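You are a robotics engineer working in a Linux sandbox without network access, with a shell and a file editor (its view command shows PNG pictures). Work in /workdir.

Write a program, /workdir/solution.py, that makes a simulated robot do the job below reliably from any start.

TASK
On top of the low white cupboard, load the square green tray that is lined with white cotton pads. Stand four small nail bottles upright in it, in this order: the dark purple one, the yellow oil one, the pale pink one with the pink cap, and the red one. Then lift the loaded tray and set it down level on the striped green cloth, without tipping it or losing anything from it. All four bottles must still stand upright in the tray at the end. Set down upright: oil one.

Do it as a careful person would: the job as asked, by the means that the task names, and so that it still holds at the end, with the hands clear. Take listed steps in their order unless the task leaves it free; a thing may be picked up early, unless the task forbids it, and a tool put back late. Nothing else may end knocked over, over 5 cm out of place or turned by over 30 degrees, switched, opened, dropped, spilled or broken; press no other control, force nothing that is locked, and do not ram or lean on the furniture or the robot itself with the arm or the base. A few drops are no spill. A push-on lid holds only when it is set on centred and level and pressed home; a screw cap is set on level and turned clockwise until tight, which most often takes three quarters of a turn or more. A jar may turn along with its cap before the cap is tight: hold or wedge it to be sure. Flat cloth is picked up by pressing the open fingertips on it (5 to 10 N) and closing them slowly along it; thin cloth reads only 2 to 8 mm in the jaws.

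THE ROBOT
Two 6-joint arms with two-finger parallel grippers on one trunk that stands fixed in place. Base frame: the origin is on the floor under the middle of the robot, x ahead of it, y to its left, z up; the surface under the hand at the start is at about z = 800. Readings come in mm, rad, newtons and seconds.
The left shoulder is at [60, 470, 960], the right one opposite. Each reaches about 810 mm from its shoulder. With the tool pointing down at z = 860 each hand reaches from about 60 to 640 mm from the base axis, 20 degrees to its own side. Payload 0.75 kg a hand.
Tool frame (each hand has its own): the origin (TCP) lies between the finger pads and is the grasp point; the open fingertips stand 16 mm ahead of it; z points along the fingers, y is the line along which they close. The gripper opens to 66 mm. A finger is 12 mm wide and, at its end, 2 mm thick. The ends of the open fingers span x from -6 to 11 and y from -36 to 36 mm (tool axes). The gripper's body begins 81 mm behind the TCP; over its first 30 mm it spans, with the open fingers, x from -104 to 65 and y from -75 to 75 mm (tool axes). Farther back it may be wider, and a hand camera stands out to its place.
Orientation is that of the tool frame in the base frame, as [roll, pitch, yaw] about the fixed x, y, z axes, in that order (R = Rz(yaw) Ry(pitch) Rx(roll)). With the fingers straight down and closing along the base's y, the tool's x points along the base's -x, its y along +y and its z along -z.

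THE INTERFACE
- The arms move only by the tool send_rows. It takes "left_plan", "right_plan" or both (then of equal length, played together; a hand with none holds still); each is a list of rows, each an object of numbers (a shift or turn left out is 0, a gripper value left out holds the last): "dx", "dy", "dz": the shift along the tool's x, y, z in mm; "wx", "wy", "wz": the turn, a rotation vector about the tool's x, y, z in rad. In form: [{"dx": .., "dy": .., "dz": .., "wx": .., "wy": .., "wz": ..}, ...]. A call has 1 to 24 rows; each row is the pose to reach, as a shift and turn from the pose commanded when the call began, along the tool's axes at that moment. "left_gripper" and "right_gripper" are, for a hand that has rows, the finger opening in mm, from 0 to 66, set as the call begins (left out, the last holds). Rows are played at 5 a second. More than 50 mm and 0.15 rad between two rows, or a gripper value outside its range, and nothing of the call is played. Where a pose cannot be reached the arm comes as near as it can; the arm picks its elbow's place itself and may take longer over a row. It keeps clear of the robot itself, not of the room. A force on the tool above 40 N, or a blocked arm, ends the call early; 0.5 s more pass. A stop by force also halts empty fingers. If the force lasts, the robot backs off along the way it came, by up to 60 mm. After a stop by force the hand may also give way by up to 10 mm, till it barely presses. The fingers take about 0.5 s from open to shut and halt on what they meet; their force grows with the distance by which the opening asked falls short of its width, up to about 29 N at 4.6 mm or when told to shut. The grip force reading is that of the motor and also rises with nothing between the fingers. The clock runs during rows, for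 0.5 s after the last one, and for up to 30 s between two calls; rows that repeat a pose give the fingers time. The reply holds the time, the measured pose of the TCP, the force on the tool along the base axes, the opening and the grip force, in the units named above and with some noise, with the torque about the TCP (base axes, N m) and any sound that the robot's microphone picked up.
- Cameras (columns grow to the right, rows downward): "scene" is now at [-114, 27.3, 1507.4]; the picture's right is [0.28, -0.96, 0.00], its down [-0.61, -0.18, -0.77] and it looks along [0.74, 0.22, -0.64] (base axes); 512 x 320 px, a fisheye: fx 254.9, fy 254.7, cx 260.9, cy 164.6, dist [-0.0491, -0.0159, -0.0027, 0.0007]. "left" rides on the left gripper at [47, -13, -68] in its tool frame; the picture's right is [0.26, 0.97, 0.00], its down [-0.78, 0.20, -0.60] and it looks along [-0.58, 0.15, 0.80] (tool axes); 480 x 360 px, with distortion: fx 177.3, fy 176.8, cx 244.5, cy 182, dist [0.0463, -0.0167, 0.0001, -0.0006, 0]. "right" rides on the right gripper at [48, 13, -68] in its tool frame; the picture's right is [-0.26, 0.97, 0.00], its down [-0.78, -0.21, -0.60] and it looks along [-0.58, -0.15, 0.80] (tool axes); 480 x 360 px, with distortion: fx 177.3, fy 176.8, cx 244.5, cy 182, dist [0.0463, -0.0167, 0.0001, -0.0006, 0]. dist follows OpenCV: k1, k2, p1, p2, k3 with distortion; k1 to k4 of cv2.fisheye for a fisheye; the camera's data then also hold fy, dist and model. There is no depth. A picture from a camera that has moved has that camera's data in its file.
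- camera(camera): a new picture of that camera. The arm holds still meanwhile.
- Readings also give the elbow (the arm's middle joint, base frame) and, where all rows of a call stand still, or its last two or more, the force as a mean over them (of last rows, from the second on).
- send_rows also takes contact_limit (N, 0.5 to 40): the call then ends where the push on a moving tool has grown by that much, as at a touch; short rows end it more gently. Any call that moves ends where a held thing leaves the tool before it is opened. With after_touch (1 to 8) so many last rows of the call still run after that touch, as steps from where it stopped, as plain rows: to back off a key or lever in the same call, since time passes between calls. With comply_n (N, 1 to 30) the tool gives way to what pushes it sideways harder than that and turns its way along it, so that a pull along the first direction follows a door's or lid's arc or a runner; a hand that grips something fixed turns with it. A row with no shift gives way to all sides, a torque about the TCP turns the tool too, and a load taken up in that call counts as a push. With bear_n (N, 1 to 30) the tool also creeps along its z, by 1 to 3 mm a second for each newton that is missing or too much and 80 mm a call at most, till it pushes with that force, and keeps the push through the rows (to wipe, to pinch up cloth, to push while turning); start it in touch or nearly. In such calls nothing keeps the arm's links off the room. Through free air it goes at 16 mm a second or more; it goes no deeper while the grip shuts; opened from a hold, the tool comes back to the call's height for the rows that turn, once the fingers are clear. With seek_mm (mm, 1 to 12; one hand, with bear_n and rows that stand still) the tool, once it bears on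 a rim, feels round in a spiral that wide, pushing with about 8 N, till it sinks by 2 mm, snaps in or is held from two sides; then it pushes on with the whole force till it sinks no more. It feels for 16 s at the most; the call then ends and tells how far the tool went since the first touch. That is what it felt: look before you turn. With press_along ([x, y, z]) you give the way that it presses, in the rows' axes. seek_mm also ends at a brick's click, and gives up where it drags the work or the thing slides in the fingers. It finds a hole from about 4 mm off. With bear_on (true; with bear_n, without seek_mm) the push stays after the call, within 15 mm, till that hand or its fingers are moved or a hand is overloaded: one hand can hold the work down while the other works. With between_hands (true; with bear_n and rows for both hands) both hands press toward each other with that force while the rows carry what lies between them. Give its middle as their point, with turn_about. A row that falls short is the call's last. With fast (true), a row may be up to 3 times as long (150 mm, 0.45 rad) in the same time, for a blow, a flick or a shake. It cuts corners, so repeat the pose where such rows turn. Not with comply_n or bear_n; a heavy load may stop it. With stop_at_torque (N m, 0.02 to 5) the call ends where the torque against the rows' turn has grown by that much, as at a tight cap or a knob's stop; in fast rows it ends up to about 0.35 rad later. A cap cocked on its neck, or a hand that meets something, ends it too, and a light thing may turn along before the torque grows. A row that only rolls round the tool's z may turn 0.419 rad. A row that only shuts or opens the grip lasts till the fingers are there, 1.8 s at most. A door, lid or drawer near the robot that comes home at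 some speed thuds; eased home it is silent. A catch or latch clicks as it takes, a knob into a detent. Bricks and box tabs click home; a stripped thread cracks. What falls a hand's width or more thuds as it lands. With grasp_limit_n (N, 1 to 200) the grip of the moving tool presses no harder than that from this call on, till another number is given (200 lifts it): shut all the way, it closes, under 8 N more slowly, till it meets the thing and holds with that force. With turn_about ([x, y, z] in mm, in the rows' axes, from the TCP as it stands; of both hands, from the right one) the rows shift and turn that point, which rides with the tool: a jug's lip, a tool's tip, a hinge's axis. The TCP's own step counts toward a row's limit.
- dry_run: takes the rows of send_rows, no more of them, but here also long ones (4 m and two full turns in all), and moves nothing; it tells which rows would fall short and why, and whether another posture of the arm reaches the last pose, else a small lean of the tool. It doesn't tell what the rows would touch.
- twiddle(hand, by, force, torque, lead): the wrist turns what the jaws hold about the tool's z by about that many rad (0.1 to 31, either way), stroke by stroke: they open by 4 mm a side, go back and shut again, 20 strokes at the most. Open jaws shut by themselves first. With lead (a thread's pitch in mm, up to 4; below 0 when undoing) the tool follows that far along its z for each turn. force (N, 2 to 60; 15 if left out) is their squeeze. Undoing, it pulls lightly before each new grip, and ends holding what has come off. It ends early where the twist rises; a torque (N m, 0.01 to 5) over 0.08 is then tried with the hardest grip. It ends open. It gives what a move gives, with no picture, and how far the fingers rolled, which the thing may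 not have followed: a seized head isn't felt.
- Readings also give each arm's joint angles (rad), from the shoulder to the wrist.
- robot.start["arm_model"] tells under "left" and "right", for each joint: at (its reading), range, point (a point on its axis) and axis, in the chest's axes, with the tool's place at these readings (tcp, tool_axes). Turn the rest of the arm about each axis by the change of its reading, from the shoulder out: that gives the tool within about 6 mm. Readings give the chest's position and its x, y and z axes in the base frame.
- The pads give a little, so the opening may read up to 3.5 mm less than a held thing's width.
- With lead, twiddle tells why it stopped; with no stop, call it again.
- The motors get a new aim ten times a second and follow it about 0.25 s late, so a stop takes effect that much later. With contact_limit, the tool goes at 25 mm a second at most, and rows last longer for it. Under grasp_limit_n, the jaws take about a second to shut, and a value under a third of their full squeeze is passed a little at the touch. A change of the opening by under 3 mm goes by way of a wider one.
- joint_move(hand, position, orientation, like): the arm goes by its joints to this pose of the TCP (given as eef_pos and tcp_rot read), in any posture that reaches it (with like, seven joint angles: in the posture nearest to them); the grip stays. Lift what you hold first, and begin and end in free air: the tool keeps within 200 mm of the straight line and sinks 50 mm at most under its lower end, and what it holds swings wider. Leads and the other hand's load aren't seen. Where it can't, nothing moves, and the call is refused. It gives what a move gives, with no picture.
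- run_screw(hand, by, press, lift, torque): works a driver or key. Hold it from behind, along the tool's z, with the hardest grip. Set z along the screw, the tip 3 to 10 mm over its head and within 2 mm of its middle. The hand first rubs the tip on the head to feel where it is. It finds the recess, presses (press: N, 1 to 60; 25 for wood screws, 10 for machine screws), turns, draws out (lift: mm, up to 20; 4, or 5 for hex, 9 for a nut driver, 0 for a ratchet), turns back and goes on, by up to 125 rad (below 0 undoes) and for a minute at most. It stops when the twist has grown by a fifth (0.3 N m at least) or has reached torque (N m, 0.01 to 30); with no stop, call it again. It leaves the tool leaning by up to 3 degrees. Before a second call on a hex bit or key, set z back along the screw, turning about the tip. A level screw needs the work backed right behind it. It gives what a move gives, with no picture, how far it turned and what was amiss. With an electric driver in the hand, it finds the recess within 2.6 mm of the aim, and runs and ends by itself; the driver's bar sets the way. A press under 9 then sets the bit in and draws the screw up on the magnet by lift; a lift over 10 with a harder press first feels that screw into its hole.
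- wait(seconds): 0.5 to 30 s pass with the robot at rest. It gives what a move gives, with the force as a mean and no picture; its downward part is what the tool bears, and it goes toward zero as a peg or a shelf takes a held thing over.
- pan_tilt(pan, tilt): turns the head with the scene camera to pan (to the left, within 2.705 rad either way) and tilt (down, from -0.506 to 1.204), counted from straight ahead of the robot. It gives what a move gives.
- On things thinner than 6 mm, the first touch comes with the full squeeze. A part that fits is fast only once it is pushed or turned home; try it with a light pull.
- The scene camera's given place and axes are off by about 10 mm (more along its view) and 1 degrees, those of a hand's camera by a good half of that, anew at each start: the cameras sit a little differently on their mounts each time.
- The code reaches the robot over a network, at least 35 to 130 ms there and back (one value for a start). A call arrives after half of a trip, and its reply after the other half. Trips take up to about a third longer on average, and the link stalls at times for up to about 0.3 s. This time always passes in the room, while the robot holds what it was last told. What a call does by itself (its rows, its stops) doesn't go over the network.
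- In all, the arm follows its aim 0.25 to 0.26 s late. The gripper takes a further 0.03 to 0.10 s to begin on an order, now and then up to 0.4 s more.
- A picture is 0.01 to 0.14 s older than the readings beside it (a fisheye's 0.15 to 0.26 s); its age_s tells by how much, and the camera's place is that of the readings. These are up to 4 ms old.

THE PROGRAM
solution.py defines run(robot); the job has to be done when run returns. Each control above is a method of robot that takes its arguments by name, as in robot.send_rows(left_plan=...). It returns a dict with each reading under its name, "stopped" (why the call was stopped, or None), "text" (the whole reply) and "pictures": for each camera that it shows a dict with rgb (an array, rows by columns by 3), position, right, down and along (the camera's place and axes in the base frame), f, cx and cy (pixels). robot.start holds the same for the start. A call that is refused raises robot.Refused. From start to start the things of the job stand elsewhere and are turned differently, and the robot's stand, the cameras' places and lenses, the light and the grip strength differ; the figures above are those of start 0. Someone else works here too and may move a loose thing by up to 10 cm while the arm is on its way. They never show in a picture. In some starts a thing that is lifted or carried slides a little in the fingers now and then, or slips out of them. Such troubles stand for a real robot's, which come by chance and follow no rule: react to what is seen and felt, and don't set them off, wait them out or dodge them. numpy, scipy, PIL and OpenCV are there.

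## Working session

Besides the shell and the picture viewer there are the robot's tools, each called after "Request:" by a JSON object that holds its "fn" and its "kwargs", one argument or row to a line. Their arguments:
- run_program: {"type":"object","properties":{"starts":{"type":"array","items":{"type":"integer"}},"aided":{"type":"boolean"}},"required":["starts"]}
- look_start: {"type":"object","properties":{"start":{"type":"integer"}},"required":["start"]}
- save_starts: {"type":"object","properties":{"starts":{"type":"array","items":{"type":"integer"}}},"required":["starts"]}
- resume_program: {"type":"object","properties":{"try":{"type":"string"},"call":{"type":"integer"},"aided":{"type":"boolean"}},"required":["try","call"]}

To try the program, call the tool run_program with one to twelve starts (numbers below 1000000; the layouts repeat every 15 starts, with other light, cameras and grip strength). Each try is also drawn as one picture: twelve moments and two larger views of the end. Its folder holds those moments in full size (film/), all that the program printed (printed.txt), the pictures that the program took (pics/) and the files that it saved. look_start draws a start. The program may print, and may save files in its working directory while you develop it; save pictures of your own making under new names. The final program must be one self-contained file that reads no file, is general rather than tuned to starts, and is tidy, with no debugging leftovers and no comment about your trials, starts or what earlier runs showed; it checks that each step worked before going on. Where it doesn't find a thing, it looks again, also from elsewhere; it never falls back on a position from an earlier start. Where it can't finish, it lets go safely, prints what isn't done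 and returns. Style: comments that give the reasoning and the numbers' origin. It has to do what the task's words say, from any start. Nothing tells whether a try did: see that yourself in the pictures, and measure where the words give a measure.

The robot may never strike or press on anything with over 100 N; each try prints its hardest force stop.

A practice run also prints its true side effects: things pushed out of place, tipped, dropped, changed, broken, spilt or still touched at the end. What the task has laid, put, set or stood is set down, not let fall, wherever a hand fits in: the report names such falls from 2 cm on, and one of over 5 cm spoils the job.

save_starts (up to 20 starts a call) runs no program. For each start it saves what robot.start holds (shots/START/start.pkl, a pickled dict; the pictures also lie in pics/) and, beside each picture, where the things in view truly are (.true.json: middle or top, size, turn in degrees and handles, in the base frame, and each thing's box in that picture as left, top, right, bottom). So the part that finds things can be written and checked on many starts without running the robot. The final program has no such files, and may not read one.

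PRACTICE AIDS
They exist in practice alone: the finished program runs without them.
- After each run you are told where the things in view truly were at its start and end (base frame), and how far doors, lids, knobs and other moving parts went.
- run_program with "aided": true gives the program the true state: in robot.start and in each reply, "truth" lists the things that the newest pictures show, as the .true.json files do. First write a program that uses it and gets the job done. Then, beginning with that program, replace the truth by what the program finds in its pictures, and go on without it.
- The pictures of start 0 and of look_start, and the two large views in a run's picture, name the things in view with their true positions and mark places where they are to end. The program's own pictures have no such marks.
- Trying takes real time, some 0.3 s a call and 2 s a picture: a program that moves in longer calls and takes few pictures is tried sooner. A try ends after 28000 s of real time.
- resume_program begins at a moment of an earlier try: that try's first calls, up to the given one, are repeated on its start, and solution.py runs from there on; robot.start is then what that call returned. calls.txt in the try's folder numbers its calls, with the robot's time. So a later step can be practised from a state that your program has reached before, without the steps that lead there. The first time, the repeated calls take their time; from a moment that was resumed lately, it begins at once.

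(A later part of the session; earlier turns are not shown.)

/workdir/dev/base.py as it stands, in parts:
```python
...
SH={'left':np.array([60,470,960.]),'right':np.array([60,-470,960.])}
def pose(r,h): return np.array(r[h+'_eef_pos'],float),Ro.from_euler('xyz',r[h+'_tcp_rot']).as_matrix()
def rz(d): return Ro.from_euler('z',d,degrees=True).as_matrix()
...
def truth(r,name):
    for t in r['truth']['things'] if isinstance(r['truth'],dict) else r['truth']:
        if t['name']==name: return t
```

```bash
cd /workdir
cat > dev/vis.py <<'E'
import numpy as np, cv2
from scipy.spatial.transform import Rotation as Ro
from scipy.ndimage import map_coordinates, gaussian_filter1d
from scipy.optimize import least_squares
def project(pic,Pc):
    z=np.maximum(Pc[...,2],1e-3);x=Pc[...,0]/z;y=Pc[...,1]/z;d=pic['dist']
    if pic['model']=='fisheye':
        r=np.hypot(x,y)+1e-9;t=np.arctan(r);k=t*(1+d[0]*t**2+d[1]*t**4+d[2]*t**6+d[3]*t**8)/r
        u,v=x*k,y*k
    else:
        r2=np.minimum(x*x+y*y,3.2);k=1+d[0]*r2+d[1]*r2**2+d[4]*r2**3
        u=x*k+2*d[2]*x*y+d[3]*(r2+2*x*x);v=y*k+d[2]*(r2+2*y*y)+2*d[3]*x*y
    return np.stack([pic['f']*u+pic['cx'],pic['fy']*v+pic['cy']],-1)
def rays(pic,uv):
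    K=np.array([[pic['f'],0,pic['cx']],[0,pic['fy'],pic['cy']],[0,0,1]]);uv=np.asarray(uv,float).reshape(-1,1,2)
    f=cv2.fisheye.undistortPoints if pic['model']=='fisheye' else cv2.undistortPoints
    xy=f(uv,K,np.array(pic['dist'],float)).reshape(-1,2)
    return np.c_[xy,np.ones(len(xy))]
def campose(pic): return np.array(pic['position'],float),Ro.from_matrix(np.c_[pic['right'],pic['down'],pic['along']]).as_matrix()
def sample(im,uv): return map_coordinates(im,[uv[...,1],uv[...,0]],order=1,mode='nearest')
def balance(pic):
    im=pic['rgb'].astype(np.float32);b=cv2.GaussianBlur(im,(0,0),2);L=b.mean(2)
    m=L>np.percentile(L,65)
    c=b[m]/L[m][:,None];w=np.median(c,0)
    for _ in range(3):
        k=np.linalg.norm(c-w,axis=1)<0.05
        if k.sum()>50:w=np.median(c[k],0)
    return im/(w*np.median(L[m]))
def topdown(pic,im,c,R,x0,y0,n,res,z=800):
    g=np.stack(np.meshgrid(x0+res*np.arange(n[0]),y0+res*np.arange(n[1]),indexing='ij'),-1)
    Pc=(np.concatenate([g,np.full(g.shape[:2]+(1,),z)],-1)-c)@R
    uv=project(pic,Pc).astype(np.float32);uv[Pc[...,2]<10]=-5
    return cv2.remap(im,uv[...,0],uv[...,1],cv2.INTER_LINEAR,borderValue=0)
def tray_outline(cam,n=26,H=12,A=65):
    P=[];N=[];S=[]
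    for k,nv in enumerate(np.array([[1,0,0],[0,1,0],[-1,0,0],[0,-1,0.]])):
        t=np.array([-nv[1],nv[0],0]);z=0 if cam@nv>A else H
        s=np.linspace(-60,60,n)
        P.append(A*nv+s[:,None]*t+[0,0,z]);N.append(np.tile(t,(n,1)));S+= [k]*n
    return np.vstack(P),np.vstack(N),np.array(S)
def fit_tray(pic,Rt,tt,dbg=None):
    # Rt,tt: tray in camera frame
    im=balance(pic);L=cv2.GaussianBlur(im.mean(2),(0,0),1);g=im[...,1]-im[...,0]
    g=cv2.GaussianBlur(g,(0,0),0.6)
    G=cv2.GaussianBlur(im[...,1],(0,0),1)
    for span in [10,6,3,2.5]:
        P,T,S=tray_outline(-Rt.T@tt,40)
        uv=project(pic,P@Rt.T+tt);t=project(pic,(P+T)@Rt.T+tt)-uv;t/=np.linalg.norm(t,axis=1)[:,None]
        n=np.c_[t[:,1],-t[:,0]];c=project(pic,tt+Rt@[0,0,6]);n*=np.sign(((uv-c)*n).sum(1))[:,None]
        s=np.arange(-span-3,span+3.01,.25)
        pr=sum(sample(g,uv[:,None]+s[None,:,None]*n[:,None]+k*t[:,None]) for k in(-1.5,-.5,.5,1.5))/4
        d=-gaussian_filter1d(pr,2,axis=1,order=1)*4
        out=np.abs(np.roll(pr,-12,1))
        sc=np.where((np.abs(s)<=span)&(d>=np.roll(d,1,1))&(d>=np.roll(d,-1,1)),d-0.4*out,-1)
        i=sc.argmax(1);r=np.arange(len(i));i=np.clip(i,1,len(s)-2)
        a,b,e=d[r,i-1],d[r,i],d[r,i+1];off=s[i]+.25*np.clip((a-e)/(2*(a-2*b+e)-1e-9),-1,1)
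        q=uv+off[:,None]*n
        ok=(sc[r,i]>0.012)&(sample(L,q+3*n)>.3)&(q>3).all(1)&(q<[476,356]).all(1)
        if ok.sum()<30:return None
        def res(x):
            R=Ro.from_rotvec(x[:3]).as_matrix()@Rt
            return ((project(pic,P[ok]@R.T+tt+x[3:])-q[ok])*n[ok]).sum(1)
        o=least_squares(res,np.zeros(6),loss='cauchy',f_scale=span/8,x_scale=[.01]*3+[1]*3)
        Rt=Ro.from_rotvec(o.x[:3]).as_matrix()@Rt;tt=tt+o.x[3:]
    inl=np.abs(o.fun)<.8
    if dbg is not None: dbg.append((q[ok][inl],project(pic,P@Rt.T+tt)))
    return Rt,tt,np.bincount(S[ok][inl],minlength=4),np.sqrt(np.mean(o.fun[inl]**2)),(P[ok][inl],q[ok][inl],n[ok][inl])
def coarse(pic,c,R,T0,yaw0):
    im=balance(pic);g=np.clip((im[...,1]-im[...,0])/(im[...,1]+im[...,0]+.1),0,.2)
    td=topdown(pic,g,c,R,T0[0]-140,T0[1]-140,(141,141),2,806);best=(-1,)
    x,y=np.meshgrid(np.arange(-50,51)*2.,np.arange(-50,51)*2.,indexing='ij')
    for a in np.radians(yaw0+np.arange(-9,10,3)):
        u=x*np.cos(a)+y*np.sin(a);v=-x*np.sin(a)+y*np.cos(a);m=np.maximum(abs(u),abs(v))
        t=((m<66)&(m>56))*1.+((m<56)&(np.minimum(abs(u),abs(v))<5))*.5-((m>68)&(m<76))*.6-((m<50)&(np.minimum(abs(u),abs(v))>12))*.4
        s=cv2.matchTemplate(td,t.astype(np.float32),cv2.TM_CCORR);i=np.unravel_index(s.argmax(),s.shape)
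        if s[i]>best[0]:best=(s[i],T0[0]-40+2*i[0],T0[1]-40+2*i[1],a)
    return best
E
cat > dev/an1.py <<'E'
from base import *;from vis import *
import sys
out={}
for s in [1,2,3,4,5,8]:
    st,LOG=pickle.load(open(f'../runs/004_start{s}/log.pkl','rb'))
    tr=truth(st,'cotton pad tray');T=np.array(tr['centre'][:2]+[800.]);RT=rz(tr['yaw']);ims=[];out[s]=[]
    for r in LOG:
        if r['tag']!='tray':continue
        h,pic=list(r['pictures'].items())[0];c,R=campose(pic)
        b=coarse(pic,c,R,T,tr['yaw']);dbg=[]
        f=fit_tray(pic,R.T@rz(np.degrees(b[3])),R.T@(np.array([b[1],b[2],800])-c),dbg)
        im=np.clip(balance(pic)*200,0,255).astype(np.uint8)[...,::-1].copy()
        if f:
            for q in dbg[0][0]:cv2.circle(im,tuple(np.round(q).astype(int)),1,(0,0,255),-1)
            Rc=RT@f[0].T;cc=T-Rc@f[1]
            p,Rt=pose(r,h)
            if s in(1,2):print(s,h,p,f[2],round(f[3],2),'dcam',cc-c,'rot',np.degrees(Ro.from_matrix(Rc@R.T).as_rotvec()),'tool',Rt.T@np.degrees(Ro.from_matrix(Rc@R.T).as_rotvec()))
            out[s].append(dict(h=h,q=np.array(r[h+'_joint angles']),p=p,R=Rt,c=c,Rc=R,ct=cc,Rct=Rc,n=f[2],obs=f[4],cmd=r['cmd'],F=r[h+'_force'],M=r[h+'_moment'],pic={k:v for k,v in pic.items() if k!='rgb'},T=T,RT=RT,model=st['arm_model']))
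        ims.append(cv2.resize(im,None,fx=.66,fy=.66,interpolation=cv2.INTER_AREA))
    ims+=[ims[0]*0]*(24-len(ims));cv2.imwrite(f'../view/t{s}.png',np.vstack([np.hstack(ims[i:i+6]) for i in range(0,24,6)]))
pickle.dump(out,open('an1.pkl','wb'))
E
cd dev; python3 an1.py
```

```text
Traceback (most recent call last):
  File "/workdir/dev/an1.py", line 16, in <module>
    p,Rt=pose(r,h)
         ~~~~^^^^^
  File "/workdir/dev/base.py", line 5, in pose
    def pose(r,h): return np.array(r[h+'_eef_pos'],float),Ro.from_euler('xyz',r[h+'_tcp_rot']).as_matrix()
                                   ~^^^^^^^^^^^^^^
KeyError: 'right_eef_pos'
```

View /workdir/view/t1.png

```text
The path /workdir/view/t1.png does not exist. Please provide a valid path.
```

```bash
cd /workdir/dev; cat >> base.py <<'E'
def fk(m,q,axes=False):
    R=np.eye(3);t=np.zeros(3);A=[];P=[]
    for j in range(7):
        a=np.array(m['axis'][j],float);p=np.array(m['point'][j])+[0,0,960.]
        A.append(R@a);P.append(R@p+t)
        if j==2:continue
        Rj=Ro.from_rotvec(a/np.linalg.norm(a)*(q[j]-m['at'][j])).as_matrix()
        t=t+R@(p-Rj@p);R=R@Rj
    p=R@(np.array(m['tcp'])+[0,0,960.])+t;Rt=R@Ro.from_matrix(np.array(m['tool_axes']).T).as_matrix()
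    return (p,Rt,np.array(A),np.array(P)) if axes else (p,Rt)
def ik(m,p,R,q0=None):
    q=np.array(m['at'] if q0 is None else q0,float)
    for _ in range(100):
        pp,RR,A,P=fk(m,q,True)
        e=np.r_[p-pp,200*Ro.from_matrix(R@RR.T).as_rotvec()]
        if np.linalg.norm(e)<1e-3:break
        J=np.r_[np.cross(A,pp-P).T,200*A.T]
        dq=J.T@np.linalg.solve(J@J.T+25*np.eye(6),e);q+=dq*min(1,.3/np.abs(dq).max())
    return q
E
python3 - <<'E'
import re
s=open('an1.py').read()
s=s.replace("            p,Rt=pose(r,h)\n","            p0,R0=pose(st,h);c0,Rc0=campose(st['pictures'][h]);Rt=R@Rc0.T@R0;p=c+Rt@R0.T@(p0-c0);q=ik(st['arm_model'][h],p,Rt)\n")
s=s.replace("q=np.array(r[h+'_joint angles'])","q=q").replace(",F=r[h+'_force'],M=r[h+'_moment']","")
open('an1.py','w').write(s)
E
python3 an1.py
```

```text
1 right [402.62 -74.86 980.93] [40 25 40  9] 0.33 dcam [-2.35  3.52  0.  ] rot [-0.84 -0.36  0.66] tool [ 0.55  0.47 -0.87]
1 right [357.22 -59.04 956.9 ] [37 33 38 32] 0.34 dcam [-6.42 13.55  1.41] rot [-2.3  -1.82  0.49] tool [ 2.34 -0.56 -1.74]
1 right [392.99 -71.41 952.15] [40 30 39 15] 0.31 dcam [-3.73  8.68  3.91] rot [-1.68 -0.41  0.68] tool [ 1.18  0.82 -1.19]
1 right [332.45 -63.99 946.04] [40 34 34 13] 0.33 dcam [-8.06  9.52  5.86] rot [-1.69 -1.08  0.76] tool [ 1.21  0.05 -1.76]
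1 right [402.66 -72.86 928.48] [40 27 36  1] 0.29 dcam [-10.89  11.61  -2.25] rot [-2.06 -2.4   0.77] tool [ 2.33  0.37 -2.25]
1 right [408.85 -44.35 963.77] [40 25 33 31] 0.31 dcam [-6.82 10.33 -2.25] rot [-1.86 -1.97  0.42] tool [ 2.48 -0.28 -1.12]
1 right [414.58 -36.74 965.27] [39 30 39 40] 0.28 dcam [ 1.08 11.97 -1.8 ] rot [-2.03 -1.34  0.41] tool [ 1.85 -1.36 -0.89]
1 right [415.56 -89.68 931.31] [40 32 40  3] 0.32 dcam [-1.18  8.47  2.41] rot [-1.35 -0.1   0.92] tool [ 1.03  0.79 -1.  ]
1 right [399.05 -92.4  954.11] [39 27 31  9] 0.34 dcam [-13.46   5.22  -6.7 ] rot [-0.85 -2.81  0.67] tool [ 2.38 -0.41 -1.8 ]
1 right [400.14 -56.93 930.04] [40 28 36  2] 0.28 dcam [-9.35  7.65 -2.33] rot [-1.43 -1.94  0.77] tool [ 1.82  0.14 -1.75]
1 right [428.47 -41.16 934.06] [40 27 30 25] 0.29 dcam [-3.34  9.16 -0.04] rot [-1.49 -0.83  0.59] tool [ 1.51  0.38 -0.92]
1 right [406.06 -39.43 990.77] [40 24 36 38] 0.34 dcam [-9.24  6.65 -3.34] rot [-1.44 -1.99  0.27] tool [ 2.35  0.31 -0.67]
1 right [414.88 -22.71 972.45] [40 31 40 40] 0.29 dcam [ 0.27 14.22 -2.34] rot [-2.43 -1.39  0.  ] tool [ 2.46 -1.27 -0.4 ]
1 right [369.3  -62.01 914.05] [39 34 36  1] 0.36 dcam [-10.31   2.3   -5.31] rot [-0.71 -2.23  1.24] tool [ 1.64  0.01 -2.08]
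1 left [436.11  19.72 945.53] [38 40 40 40] 0.11 dcam [-3.6  -3.38  4.  ] rot [ 1.18 -1.32 -0.01] tool [-1.44 -0.97  0.36]
1 left [391.    20.96 929.53] [40 40 40 37] 0.16 dcam [-9.43  1.48  1.88] rot [ 0.65 -1.94 -0.6 ] tool [-1.68 -0.65  1.15]
1 left [392.46  51.36 945.54] [40 40 39 39] 0.13 dcam [-4.93  8.4   3.07] rot [ 0.36 -0.73 -0.61] tool [-0.44  0.17  0.9 ]
1 left [401.34  20.21 943.46] [40 40 38 40] 0.18 dcam [-8.65 -2.93  1.74] rot [ 0.94 -2.25 -0.33] tool [-1.15 -1.9   1.06]
1 left [378.97  39.09 916.66] [40 39 40 40] 0.16 dcam [-9.57  1.53  1.75] rot [ 0.61 -1.59 -0.97] tool [-0.82 -0.78  1.61]
1 left [395.26   7.28 992.92] [40 40 40 40] 0.14 dcam [-9.66 -0.38  1.68] rot [ 0.57 -2.24  0.05] tool [-2.14 -0.85  0.22]
1 left [408.14  10.72 918.95] [40 40 40 35] 0.19 dcam [-8.29  0.03  2.51] rot [ 0.6  -1.95 -0.44] tool [-1.48 -1.17  0.89]
1 left [404.01   7.36 921.35] [40 40 38 36] 0.17 dcam [-8.85 -0.24  2.24] rot [ 0.75 -2.   -0.43] tool [-1.79 -0.88  0.89]
1 left [412.65   3.83 948.06] [40 40 40 38] 0.16 dcam [-7.56 -2.34  1.97] rot [ 0.68 -2.28 -0.14] tool [-1.21 -1.98  0.55]
2 right [368.75 -51.62 941.11] [40 40 40 40] 0.16 dcam [-5.94 -5.01 12.07] rot [ 1.65  0.45 -0.91] tool [-1.29  0.04  1.45]
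2 right [400.51 -29.79 997.36] [40 40 40 40] 0.16 dcam [ 2.92 -7.68 11.74] rot [3.29 1.64 0.68] tool [-2.96 -2.24 -0.44]
2 right [343.72 -81.31 957.09] [36 40 40 40] 0.2 dcam [-3.83 -7.87 14.86] rot [ 1.94  1.31 -1.02] tool [-1.5  -0.53  1.99]
2 right [ 384.13 -126.71  956.91] [33 40 39 34] 0.2 dcam [  2.13 -12.63   9.11] rot [ 3.1  -0.14 -1.94] tool [-0.87 -3.06  1.81]
2 right [399.85 -56.75 989.57] [ 4 40 40 40] 0.18 dcam [  2.55 -11.15   9.35] rot [4.2  1.63 0.16] tool [-0.57 -4.45  0.48]
2 right [355.23 -65.57 942.23] [32 40 40 40] 0.18 dcam [-4.06 -8.09 13.29] rot [ 2.15  1.03 -0.87] tool [-1.67 -0.68  1.79]
2 right [341.57 -38.83 960.19] [40 40 40 40] 0.13 dcam [-7.3  -4.47 10.5 ] rot [ 1.61  1.02 -0.39] tool [-1.57 -0.17  1.14]
2 right [347.81 -46.12 938.75] [40 40 40 40] 0.14 dcam [-6.17 -5.2  11.58] rot [ 1.65  0.95 -0.72] tool [-1.4  -0.24  1.46]
2 right [386.36 -26.73 989.7 ] [40 40 40 40] 0.16 dcam [-0.53 -7.73 10.94] rot [3.26 1.26 0.49] tool [-2.82 -2.13 -0.04]
2 right [344.01 -87.96 960.13] [38 40 40 40] 0.19 dcam [-3.56 -8.51 14.69] rot [ 2.11  1.21 -1.08] tool [-1.49 -0.78  2.07]
2 right [396.37 -43.49 976.71] [38 40 40 38] 0.17 dcam [ 2.7  -9.5  11.94] rot [3.57 1.63 0.07] tool [-3.27 -2.12  0.47]
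2 right [379.23 -22.57 974.69] [40 40 40 40] 0.18 dcam [-0.58 -3.89 10.1 ] rot [2.6  1.71 0.23] tool [-1.24 -2.83  0.42]
2 right [404.29 -60.57 917.51] [ 0 40 40 40] 0.15 dcam [ 1.05 -5.99 11.85] rot [ 2.96  0.5  -1.17] tool [ 0.48 -2.9   1.32]
2 right [402.76 -89.51 935.71] [22 40 40 39] 0.18 dcam [  2.17 -10.03  10.97] rot [ 3.34  0.36 -1.45] tool [-0.92 -3.2   1.51]
2 left [392.83  -6.22 945.83] [32 40 29 33] 0.09 dcam [ 0.71 -3.2   1.54] rot [ 0.36 -0.13  1.33] tool [-0.35  0.47 -1.25]
2 left [384.39  27.21 941.37] [40 40 38 40] 0.15 dcam [-0.38  1.15  1.07] rot [0.04 0.82 0.9 ] tool [ 0.63 -0.07 -1.04]
2 left [395.16  43.79 958.28] [40 40 40 40] 0.12 dcam [4.47 0.33 1.64] rot [-0.01  0.65  0.89] tool [ 0.28  0.28 -1.03]
2 left [344.93  27.46 954.51] [40 40 40 40] 0.11 dcam [-0.12 -3.55  1.67] rot [ 0.31 -0.95  1.07] tool [-1.21 -0.38 -0.73]
2 left [397.28  23.33 925.03] [39 40 30 30] 0.09 dcam [ 3.01 -0.39  2.16] rot [-0.    0.66  0.68] tool [ 0.31  0.31 -0.84]
2 left [361.3   30.64 930.31] [34 40 38 37] 0.12 dcam [ 0.1  -2.39  2.39] rot [ 0.09 -0.39  0.85] tool [-0.67 -0.05 -0.66]
2 left [376.5   56.94 937.5 ] [40 40 36 40] 0.1 dcam [2.78 0.23 3.43] rot [0.01 0.77 0.55] tool [ 0.29  0.43 -0.79]
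2 left [378.86   2.84 947.99] [39 40 40 38] 0.14 dcam [ 1.81 -1.5   0.63] rot [ 0.31 -1.29  1.22] tool [-0.89 -1.2  -1.01]
2 left [396.38  13.55 904.86] [32 39 36 28] 0.09 dcam [ 3.34 -1.82  1.95] rot [ 0.31 -0.08  1.01] tool [-0.52  0.08 -0.92]
```

View /workdir/view/t1.png

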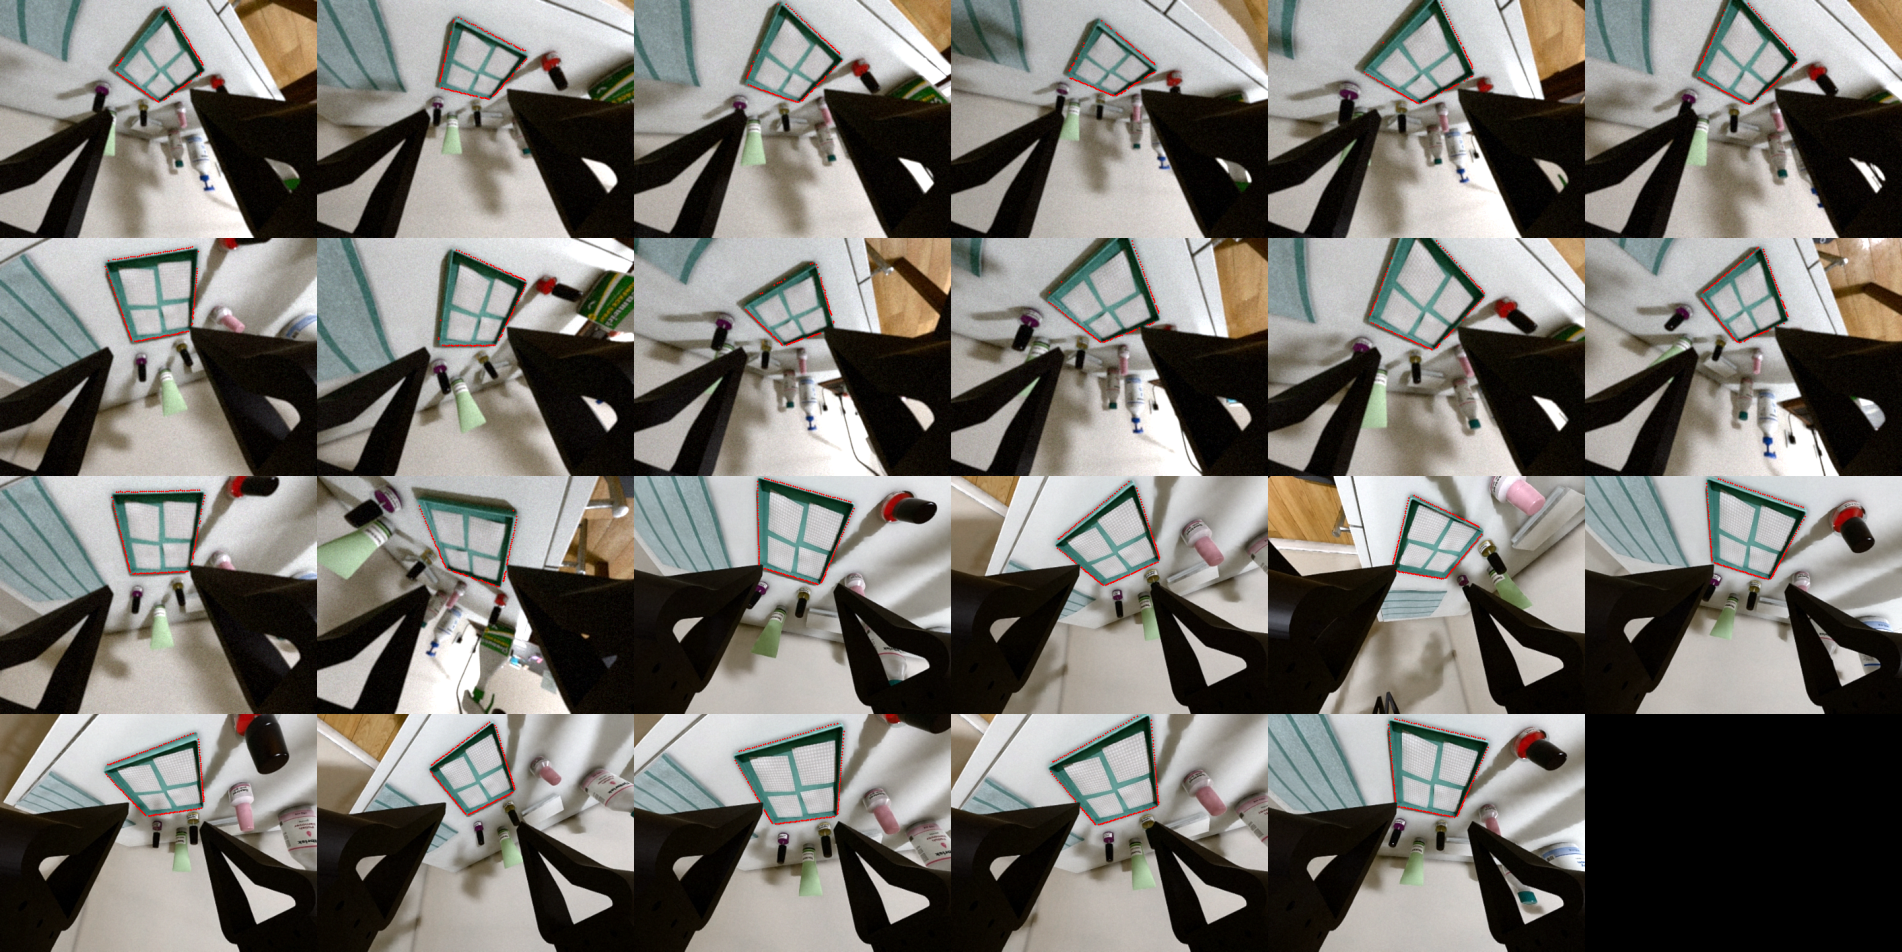

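```bash
cd /workdir/dev; cat > an2.py <<'E'
from base import *;from vis import *
D=pickle.load(open('an1.pkl','rb'))
J6=[0,1,3,4,5,6]
def grav(m,q):
    p,R,A,P=fk(m,q,True)
    ms=[(0.8,(P[1]+P[3])/2,1),(0.8,(P[3]+P[5])/2,3),(0.9,P[5]+95*R[:,2]-8*R[:,0],6)]
    return np.array([sum(A[j]@np.cross(c-P[j],[0,0,-9.8*w])/1000 for w,c,l in ms if j<=l) for j in J6])
for s,L in D.items():
  for h in SH:
    O=[o for o in L if o['h']==h and o['n'].min()>=15];m=O[0]['model'][h]
    for o in O:o['g']=grav(m,o['q'])
    def cam(o,x):
        q=o['q'].copy();q[J6]+=x[:6]+x[15:21]*o['g']
        p,R=fk(m,q);Rm=o['R'].T@o['Rc'];cm=o['R'].T@(o['c']-o['p'])
        return p+R@(cm+x[6:9]),R@Ro.from_rotvec(x[9:12]).as_matrix()@Rm
    for mode in (0,1):
      sig=np.r_[[.03]*6,[5]*3,[.01]*3,.3,.3,.005,[.02 if mode else 1e-5]*6]
      def res(x):
        r=[x/sig]
        for o in O:
            c,R=cam(o,x);P,q,n=o['obs'];W=P@(rz(np.degrees(x[14]))@o['RT']).T+o['T']+[x[12],x[13],0]
            r.append(((project(o['pic'],(W-c)@R)-q)*n).sum(1)[::2]/1.5)
        return np.concatenate(r)
      f=least_squares(res,np.zeros(21),x_scale=sig);x=f.x
      E=[]
      for o in O:
        c,R=cam(o,x);E.append(np.r_[R@o['Rct'].T@(o['T']-o['ct'])+c-o['T']-[x[12],x[13],0],np.degrees(Ro.from_matrix(R@o['Rct'].T).as_rotvec())])
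      print(s,h,len(O),'px %.2f'%(f.fun[21:].std()*1.5),'dq',np.degrees(x[:6]),'mount',x[6:9],np.degrees(x[9:12]),'k',np.degrees(x[15:]) if mode else '','res',np.sqrt(np.mean(np.square(E),0)))
E
python3 an2.py
```

```text
1 left 9 px 0.29 dq [ 0.2  -0.09  0.6  -1.48 -0.64  0.12] mount [ 3.93 -6.23 -7.09] [-0.21 -0.42  0.04] k  res [0.11 0.31 0.36 0.16 0.43 0.06]
1 left 9 px 0.27 dq [ 0.23 -0.39 -0.02 -1.53 -0.73  0.1 ] mount [ 3.78 -6.28 -5.3 ] [-0.25 -0.4   0.05] k [-0.    0.    0.2   0.49  0.39 -0.09] res [0.1  0.29 0.41 0.17 0.44 0.09]
1 right 7 px 0.47 dq [ 0.56 -0.03  0.27 -1.79 -0.2   0.19] mount [-2.87 10.43  0.17] [ 0.59  0.28 -0.1 ] k  res [0.61 0.45 1.14 0.46 0.51 0.19]
1 right 7 px 0.45 dq [ 0.55  0.19  2.06 -1.79 -0.26  0.19] mount [-2.82 10.13 -1.71] [ 0.51  0.34 -0.1 ] k [-0.    0.   -0.48 -0.59 -0.06  0.04] res [0.54 0.4  1.05 0.45 0.5  0.21]
2 left 9 px 0.27 dq [ 0.05  0.03  0.22 -0.95  0.16  1.3 ] mount [-4.24 -0.6  -2.59] [ 0.39 -0.17 -0.13] k  res [0.21 0.13 0.26 0.34 0.49 0.14]
2 left 9 px 0.26 dq [ 0.06 -0.29 -0.08 -0.96  0.15  1.26] mount [-4.19 -0.6  -1.05] [ 0.39 -0.24 -0.12] k [0.   0.01 0.1  0.43 0.26 0.01] res [0.21 0.14 0.26 0.34 0.52 0.11]
2 right 12 px 0.35 dq [-0.9   0.15 -0.19  2.96 -0.46 -1.09] mount [  4.36  -1.13 -13.98] [ 0.12 -1.05 -0.1 ] k  res [0.57 0.57 1.27 0.29 0.35 0.1 ]
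2 right 12 px 0.30 dq [-0.86 -0.97  0.2   2.92 -0.9  -0.95] mount [  2.33  -0.89 -14.06] [ 0.19 -0.57 -0.09] k [-0.    0.1   0.04 -0.29  0.16 -0.09] res [0.41 0.53 0.7  0.46 0.33 0.13]
3 left 9 px 0.34 dq [-0.94 -0.42  0.02  3.52 -0.47  1.46] mount [5.89 3.31 1.78] [-0.75 -0.84 -0.22] k  res [0.31 0.19 0.73 0.5  0.44 0.16]
3 left 9 px 0.22 dq [-0.99 -1.9   0.95  3.58 -0.83  1.4 ] mount [4.32 3.39 4.98] [-0.7  -0.62 -0.2 ] k [ 0.    0.07  0.05  0.6  -0.52 -0.14] res [0.17 0.19 0.37 0.42 0.32 0.13]
3 right 14 px 0.33 dq [ 0.68 -0.56  0.37 -0.56 -1.17 -0.79] mount [ 4.84 -1.14 -2.25] [ 0.49 -0.32 -0.06] k  res [0.24 0.62 0.8  0.24 0.22 0.22]
3 right 14 px 0.26 dq [ 0.61 -1.25  0.16 -0.49 -1.38 -0.93] mount [ 4.26 -0.94 -0.75] [ 0.44 -0.32 -0.08] k [ 0.    0.04  0.18  0.45  0.14 -0.15] res [0.21 0.56 0.71 0.2  0.22 0.16]
4 left 9 px 0.39 dq [-0.34 -0.89  1.06 -0.29  0.44 -0.53] mount [2.79 3.62 0.55] [-0.21 -0.28  0.01] k  res [0.29 0.71 0.71 0.48 0.36 0.26]
4 left 9 px 0.35 dq [-0.37 -1.14  1.2  -0.23  0.23 -0.66] mount [2.85 3.34 0.64] [-0.3  -0.18  0.03] k [ 0.    0.04 -0.08  0.09  0.93  0.01] res [0.26 0.61 0.53 0.46 0.38 0.2 ]
4 right 10 px 0.51 dq [-1.07 -0.98  0.58  3.23 -0.32 -1.02] mount [-2.98  3.32 -2.53] [-0.1  -0.52 -0.16] k  res [0.36 0.6  0.95 0.48 0.33 0.27]
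4 right 10 px 0.35 dq [-1.14 -1.08  0.85  3.34 -0.19 -1.26] mount [-3.11  3.35 -6.  ] [-0.17 -0.55 -0.18] k [-0.    0.08 -0.09 -0.1  -0.53 -0.04] res [0.19 0.42 0.29 0.44 0.2  0.24]
5 left 9 px 0.26 dq [ 1.95 -0.03  0.2  -4.06 -1.72  1.57] mount [0.04 4.93 1.27] [-0.37 -0.41 -0.23] k  res [0.18 0.28 0.55 0.25 0.32 0.22]
5 left 9 px 0.23 dq [ 1.95 -0.83  0.64 -4.04 -1.96  1.6 ] mount [-0.5   5.07  2.27] [-0.36 -0.28 -0.23] k [-0.    0.05  0.01  0.09 -0.11 -0.07] res [0.16 0.23 0.44 0.29 0.34 0.21]
5 right 6 px 0.21 dq [ 0.51 -0.45  0.32 -1.99  0.34  0.57] mount [-2.87 -0.08  5.61] [0.84 0.12 0.06] k  res [0.13 0.12 0.29 0.3  0.2  0.1 ]
5 right 6 px 0.17 dq [ 0.56  0.7  -0.28 -2.06  0.57  0.62] mount [-2.75 -0.77  3.52] [0.69 0.14 0.07] k [-0.   -0.08  0.03 -0.53 -0.33  0.  ] res [0.12 0.08 0.17 0.26 0.1  0.12]
8 left 9 px 0.34 dq [-1.04 -0.2   0.3   2.39  0.09  0.48] mount [14.21  0.76 -8.7 ] [ 0.02 -0.16 -0.1 ] k  res [0.31 0.47 0.66 0.23 0.41 0.15]
8 left 9 px 0.31 dq [-0.96 -1.22  1.02  2.25 -0.09  0.64] mount [13.69  1.12 -7.22] [ 0.09 -0.12 -0.12] k [-0.    0.07 -0.06  0.62 -0.12 -0.08] res [0.29 0.4  0.51 0.27 0.44 0.16]
8 right 11 px 0.33 dq [ 0.59 -0.27  0.31 -1.02 -0.77  1.28] mount [-2.15 -3.85 -6.13] [ 0.   -0.74  0.18] k  res [0.3  0.37 0.73 0.49 0.37 0.11]
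8 right 11 px 0.26 dq [ 0.51 -0.86  1.37 -0.9  -1.1   1.25] mount [-3.04 -3.63 -7.36] [ 0.06 -0.44  0.17] k [-0.    0.06 -0.18 -0.56 -0.25  0.01] res [0.18 0.21 0.33 0.41 0.39 0.09]
```

```bash
cd /workdir/dev
python3 - <<'E'
from base import *;from vis import *
rows=[]
for s,h in [(2,'right'),(8,'left')]:
    st,LOG=pickle.load(open(f'../runs/004_start{s}/log.pkl','rb'))
    ims=[]
    for r in LOG:
        if r['tag']=='finger' and h in r['pictures']:
            im=r['pictures'][h]['rgb'][100:290,130:370,::-1].astype(float);im=(255*np.clip(im/np.percentile(im,99),0,1)**.45).astype(np.uint8)
            ims.append(cv2.resize(im,None,fx=2,fy=2,interpolation=cv2.INTER_CUBIC))
    rows.append(np.hstack(ims))
cv2.imwrite('../view/a.png',np.vstack(rows))
E
```

```text
(no output)
```

View /workdir/view/a.png

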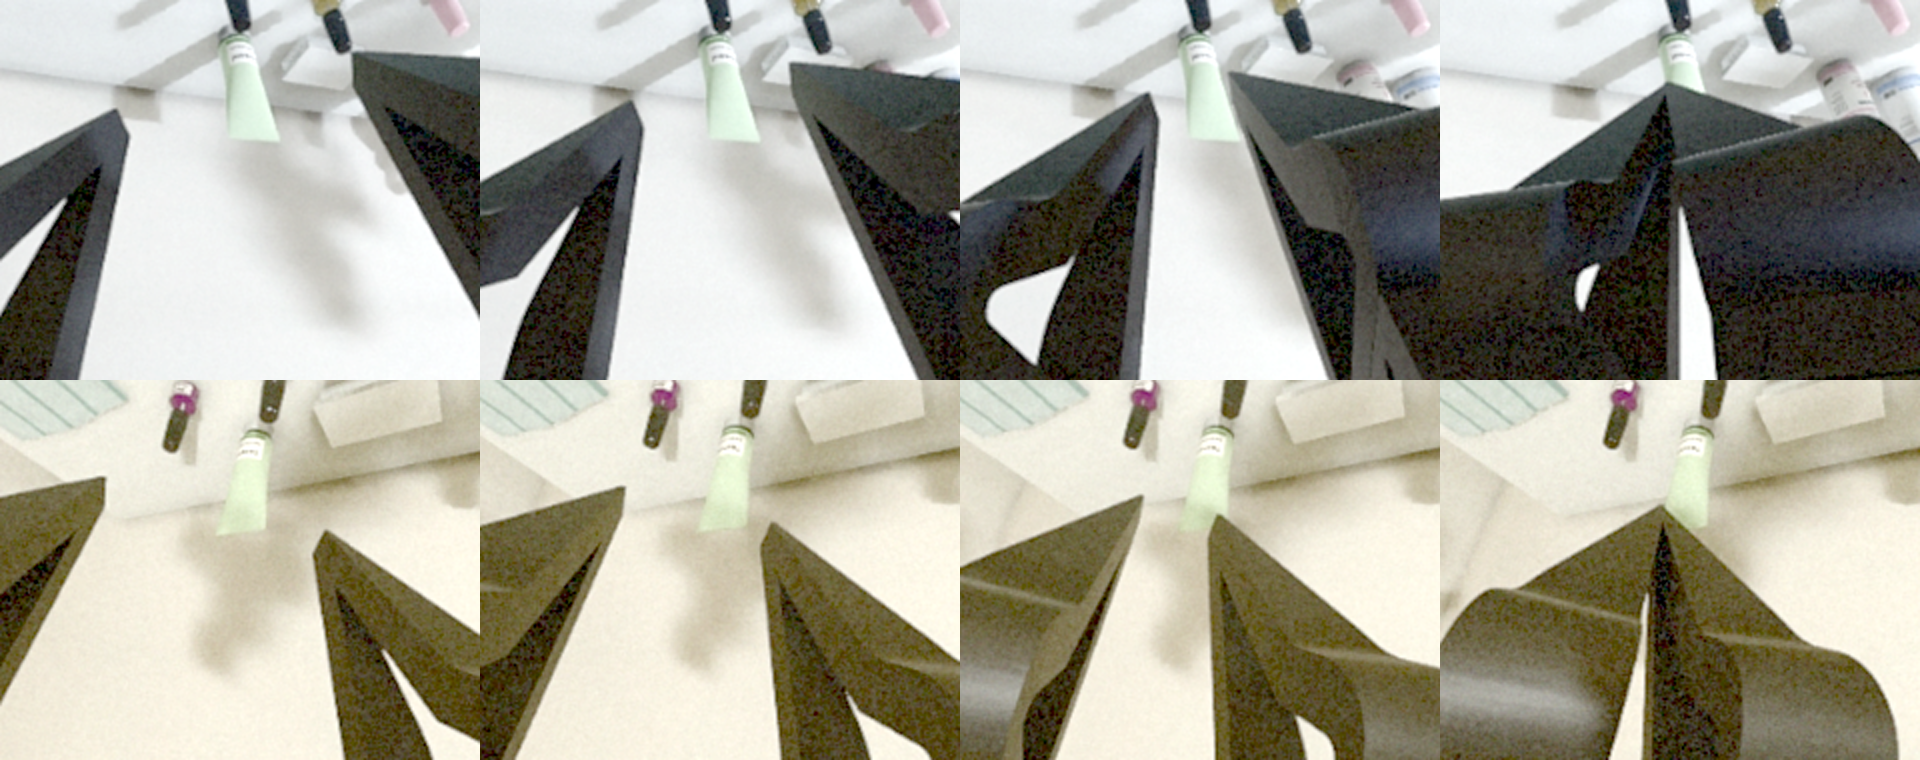

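```bash
cd /workdir/dev; cat > an3.py <<'E'
from base import *;from vis import *
import json
RM={'left':np.array([[.256,.9667,0],[-.7755,.2053,-.597],[-.577,.153,.8023]]).T,'right':np.array([[-.256,.9667,0],[-.7755,-.2053,-.597],[-.577,-.153,.8023]]).T}
RM={k:Ro.from_matrix(v).as_matrix() for k,v in RM.items()}
CM={'left':np.array([47.5,-12.7,-68.2]),'right':np.array([47.5,12.7,-66.3])}
G=[]
for s in [1,2,3,4,5,8]:
    st,LOG=pickle.load(open(f'../runs/004_start{s}/log.pkl','rb'))
    for h in SH:
        G.append((s,h,[(w,r['pictures'][h]) for w,r in zip([66,44,22],[r for r in LOG if r['tag']=='finger' and h in r['pictures']])]))
M=np.array([[12,14,-15],[6,0,16],[-6,0,16],[-10,0,-25.]])
def pts(M,w):
    P=[];T=[];I=[]
    for sg in(1,-1):
        F=(M+[0,w/2,0])*[1,sg,1]
        for k,ts in enumerate([np.linspace(.05,.9,14),np.linspace(.3,.7,4),np.linspace(.1,.9,14)]):
            for t in ts:P.append(F[k]+t*(F[k+1]-F[k]));T.append(sg*(F[k+1]-F[k])/np.linalg.norm(F[k+1]-F[k]));I.append(k)
    return np.array(P),np.array(T),np.array(I)
def pr(pic,h,x,P): return project(pic,(P-CM[h]-x[:3])@(Ro.from_rotvec(x[3:]).as_matrix()@RM[h]))
def nrm(pic,h,x,P,T):
    uv=pr(pic,h,x,P);t=pr(pic,h,x,P+T*.1)-uv;t/=np.linalg.norm(t,axis=1)[:,None];return uv,np.c_[t[:,1],-t[:,0]]*-1
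X=[]
for s,h,L in G:
    w,pic=L[0];im=cv2.GaussianBlur(balance(pic).mean(2),(0,0),2);P,T,I=pts(M,w);best=(-1e9,)
    uv,n=nrm(pic,h,np.zeros(6),P,T)
    for dx in range(-18,19,2):
      for dy in range(-18,19,2):
        for dz in range(-18,19,3):
            x=np.array([dx,dy,dz,0,0,0.]);uv=pr(pic,h,x,P);sc=(np.minimum(sample(im,uv+3*n),.6)-np.minimum(sample(im,uv-3*n),.6))[I>=0]@np.where(I==1,3,1)
            if sc>best[0]:best=(sc,x)
    X.append(best[1]);print(s,h,best)
X=np.array(X)
for span in [12,8,4,2,2]:
    O=[]
    for (s,h,L),x in zip(G,X):
        for w,pic in L:
            im=cv2.GaussianBlur(balance(pic).mean(2),(0,0),.7);P,T,I=pts(M,w);uv,n=nrm(pic,h,x,P,T)
            ss=np.arange(-span-4,span+4.01,.25);p=sample(im,uv[:,None]+ss[None,:,None]*n[:,None]);d=gaussian_filter1d(p,2,axis=1,order=1)
            sc=np.where(np.abs(ss)<=span,d*(np.roll(p,12,1)<.3),0);i=np.clip(sc.argmax(1),1,len(ss)-2);r=np.arange(len(i))
            a,b,e=d[r,i-1],d[r,i],d[r,i+1];off=ss[i]+.25*np.clip((a-e)/(2*(a-2*b+e)-1e-9),-1,1)
            ok=(sc[r,i]>.015)&((w>30)|(np.arange(len(i))//32==(0 if h=='left' else 1))|(I==0))
            O.append((len(O)//3,h,w,pic,uv+off[:,None]*n,n,ok))
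    def mk(v): return np.array([[v[0],v[1],-15],[v[2],0,16],[v[3],0,16],[v[4],v[5],-25]])
    def res(v):
        Mv=mk(v);XX=v[6:].reshape(-1,6);r=[]
        for g,h,w,pic,q,n,ok in O:
            P,T,I=pts(Mv,w);r.append(((pr(pic,h,XX[g],P)-q)*n).sum(1)[ok])
        return np.r_[np.concatenate(r),(XX/([5]*3+[.01]*3)).ravel()*.5,(v[2]+v[3])*3]
    f=least_squares(res,np.r_[M[0,:2],M[1,0],M[2,0],M[3,:2],X.ravel()],loss='soft_l1',f_scale=.5,max_nfev=12,x_scale=np.r_[[1]*6,([1]*3+[.01]*3)*12])
    M=mk(f.x);X=f.x[6:].reshape(-1,6);print(span,np.median(np.abs(f.fun)),len(f.fun),M.ravel())
for (s,h,L),x in zip(G,X):print(s,h,x[:3],np.degrees(x[3:]))
print(X.mean(0))
ims=[]
for g,h,w,pic,q,n,ok in O[:12]:
    im=cv2.resize(np.clip(balance(pic)**.6*220,0,255).astype(np.uint8)[100:290,130:370,::-1],None,fx=2,fy=2,interpolation=cv2.INTER_CUBIC)
    for u in pr(pic,h,X[g],pts(M,w)[0]):cv2.circle(im,tuple(np.round((u-[130,100])*2+.5).astype(int)),1,(0,0,255),-1)
    ims.append(im)
cv2.imwrite('../view/a.png',np.vstack([np.hstack(ims[i:i+3]) for i in (0,9)]))
E
time python3 an3.py
```

```text
1 left (np.float64(35.507197082042694), array([ 0., -4., -6.,  0.,  0.,  0.]))
1 right (np.float64(31.838949412107468), array([-6.,  8.,  3.,  0.,  0.,  0.]))
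2 left (np.float64(33.16343817859888), array([-8.,  0.,  0.,  0.,  0.,  0.]))
2 right (np.float64(36.52840232849121), array([-4., -2., -6.,  0.,  0.,  0.]))
3 left (np.float64(33.718518398702145), array([-2.,  4.,  9.,  0.,  0.,  0.]))
3 right (np.float64(33.577713668346405), array([-2., -2.,  0.,  0.,  0.,  0.]))
4 left (np.float64(35.55492776632309), array([0., 4., 0., 0., 0., 0.]))
4 right (np.float64(26.03418868780136), array([-8.,  2.,  0.,  0.,  0.,  0.]))
5 left (np.float64(34.970567628741264), array([-4.,  6.,  3.,  0.,  0.,  0.]))
5 right (np.float64(33.71105685830116), array([-4., -2.,  3.,  0.,  0.,  0.]))
8 left (np.float64(34.18286180496216), array([10.,  2., -6.,  0.,  0.,  0.]))
8 right (np.float64(29.03390008211136), array([-8., -4., -3.,  0.,  0.,  0.]))
12 0.37249810187808585 2155 [ 12.11  14.99 -15.     6.45   0.    16.    -5.27   0.    16.   -13.44   1.63 -25.  ]
8 0.10210042314260803 2157 [ 10.51  16.14 -15.     5.26   0.    16.    -5.22   0.    16.   -19.29   3.82 -25.  ]
4 0.10266443495006176 2152 [ 10.4   16.16 -15.     5.23   0.    16.    -5.21   0.    16.   -19.67   3.92 -25.  ]
2 0.10257800425185085 2145 [ 10.4   16.17 -15.     5.23   0.    16.    -5.21   0.    16.   -19.69   3.93 -25.  ]
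2 0.10334813664046366 2145 [ 10.4   16.17 -15.     5.23   0.    16.    -5.21   0.    16.   -19.69   3.93 -25.  ]
1 left [-1.12 -4.28 -6.78] [ 0.05 -0.14  0.04]
1 right [-7.05  9.56 -0.02] [ 0.32  0.65 -0.09]
2 left [-8.39 -0.44 -1.99] [ 0.45  0.   -0.85]
2 right [-4.52 -1.67 -9.74] [ 0.32  0.17 -0.52]
3 left [-1.66  3.05  4.64] [-0.97 -0.04  0.13]
3 right [-2.11 -0.89 -2.56] [0.5  0.2  0.34]
4 left [-0.1   2.72 -0.31] [-0.5  -0.46 -0.04]
4 right [-7.88  4.14 -4.44] [ 0.1  -0.15  0.31]
5 left [-5.66  4.41  0.96] [-0.48  0.09 -0.36]
5 right [-5.65 -0.1   3.09] [0.82 0.06 0.32]
8 left [ 9.17  1.13 -6.73] [ 0.06 -0.24 -0.56]
8 right [-8.22 -2.97 -7.64] [0.13 0.14 0.67]
[-3.6   1.22 -2.63  0.    0.   -0.  ]
real	0m48.615s
user	0m51.374s
sys	0m0.112s
```

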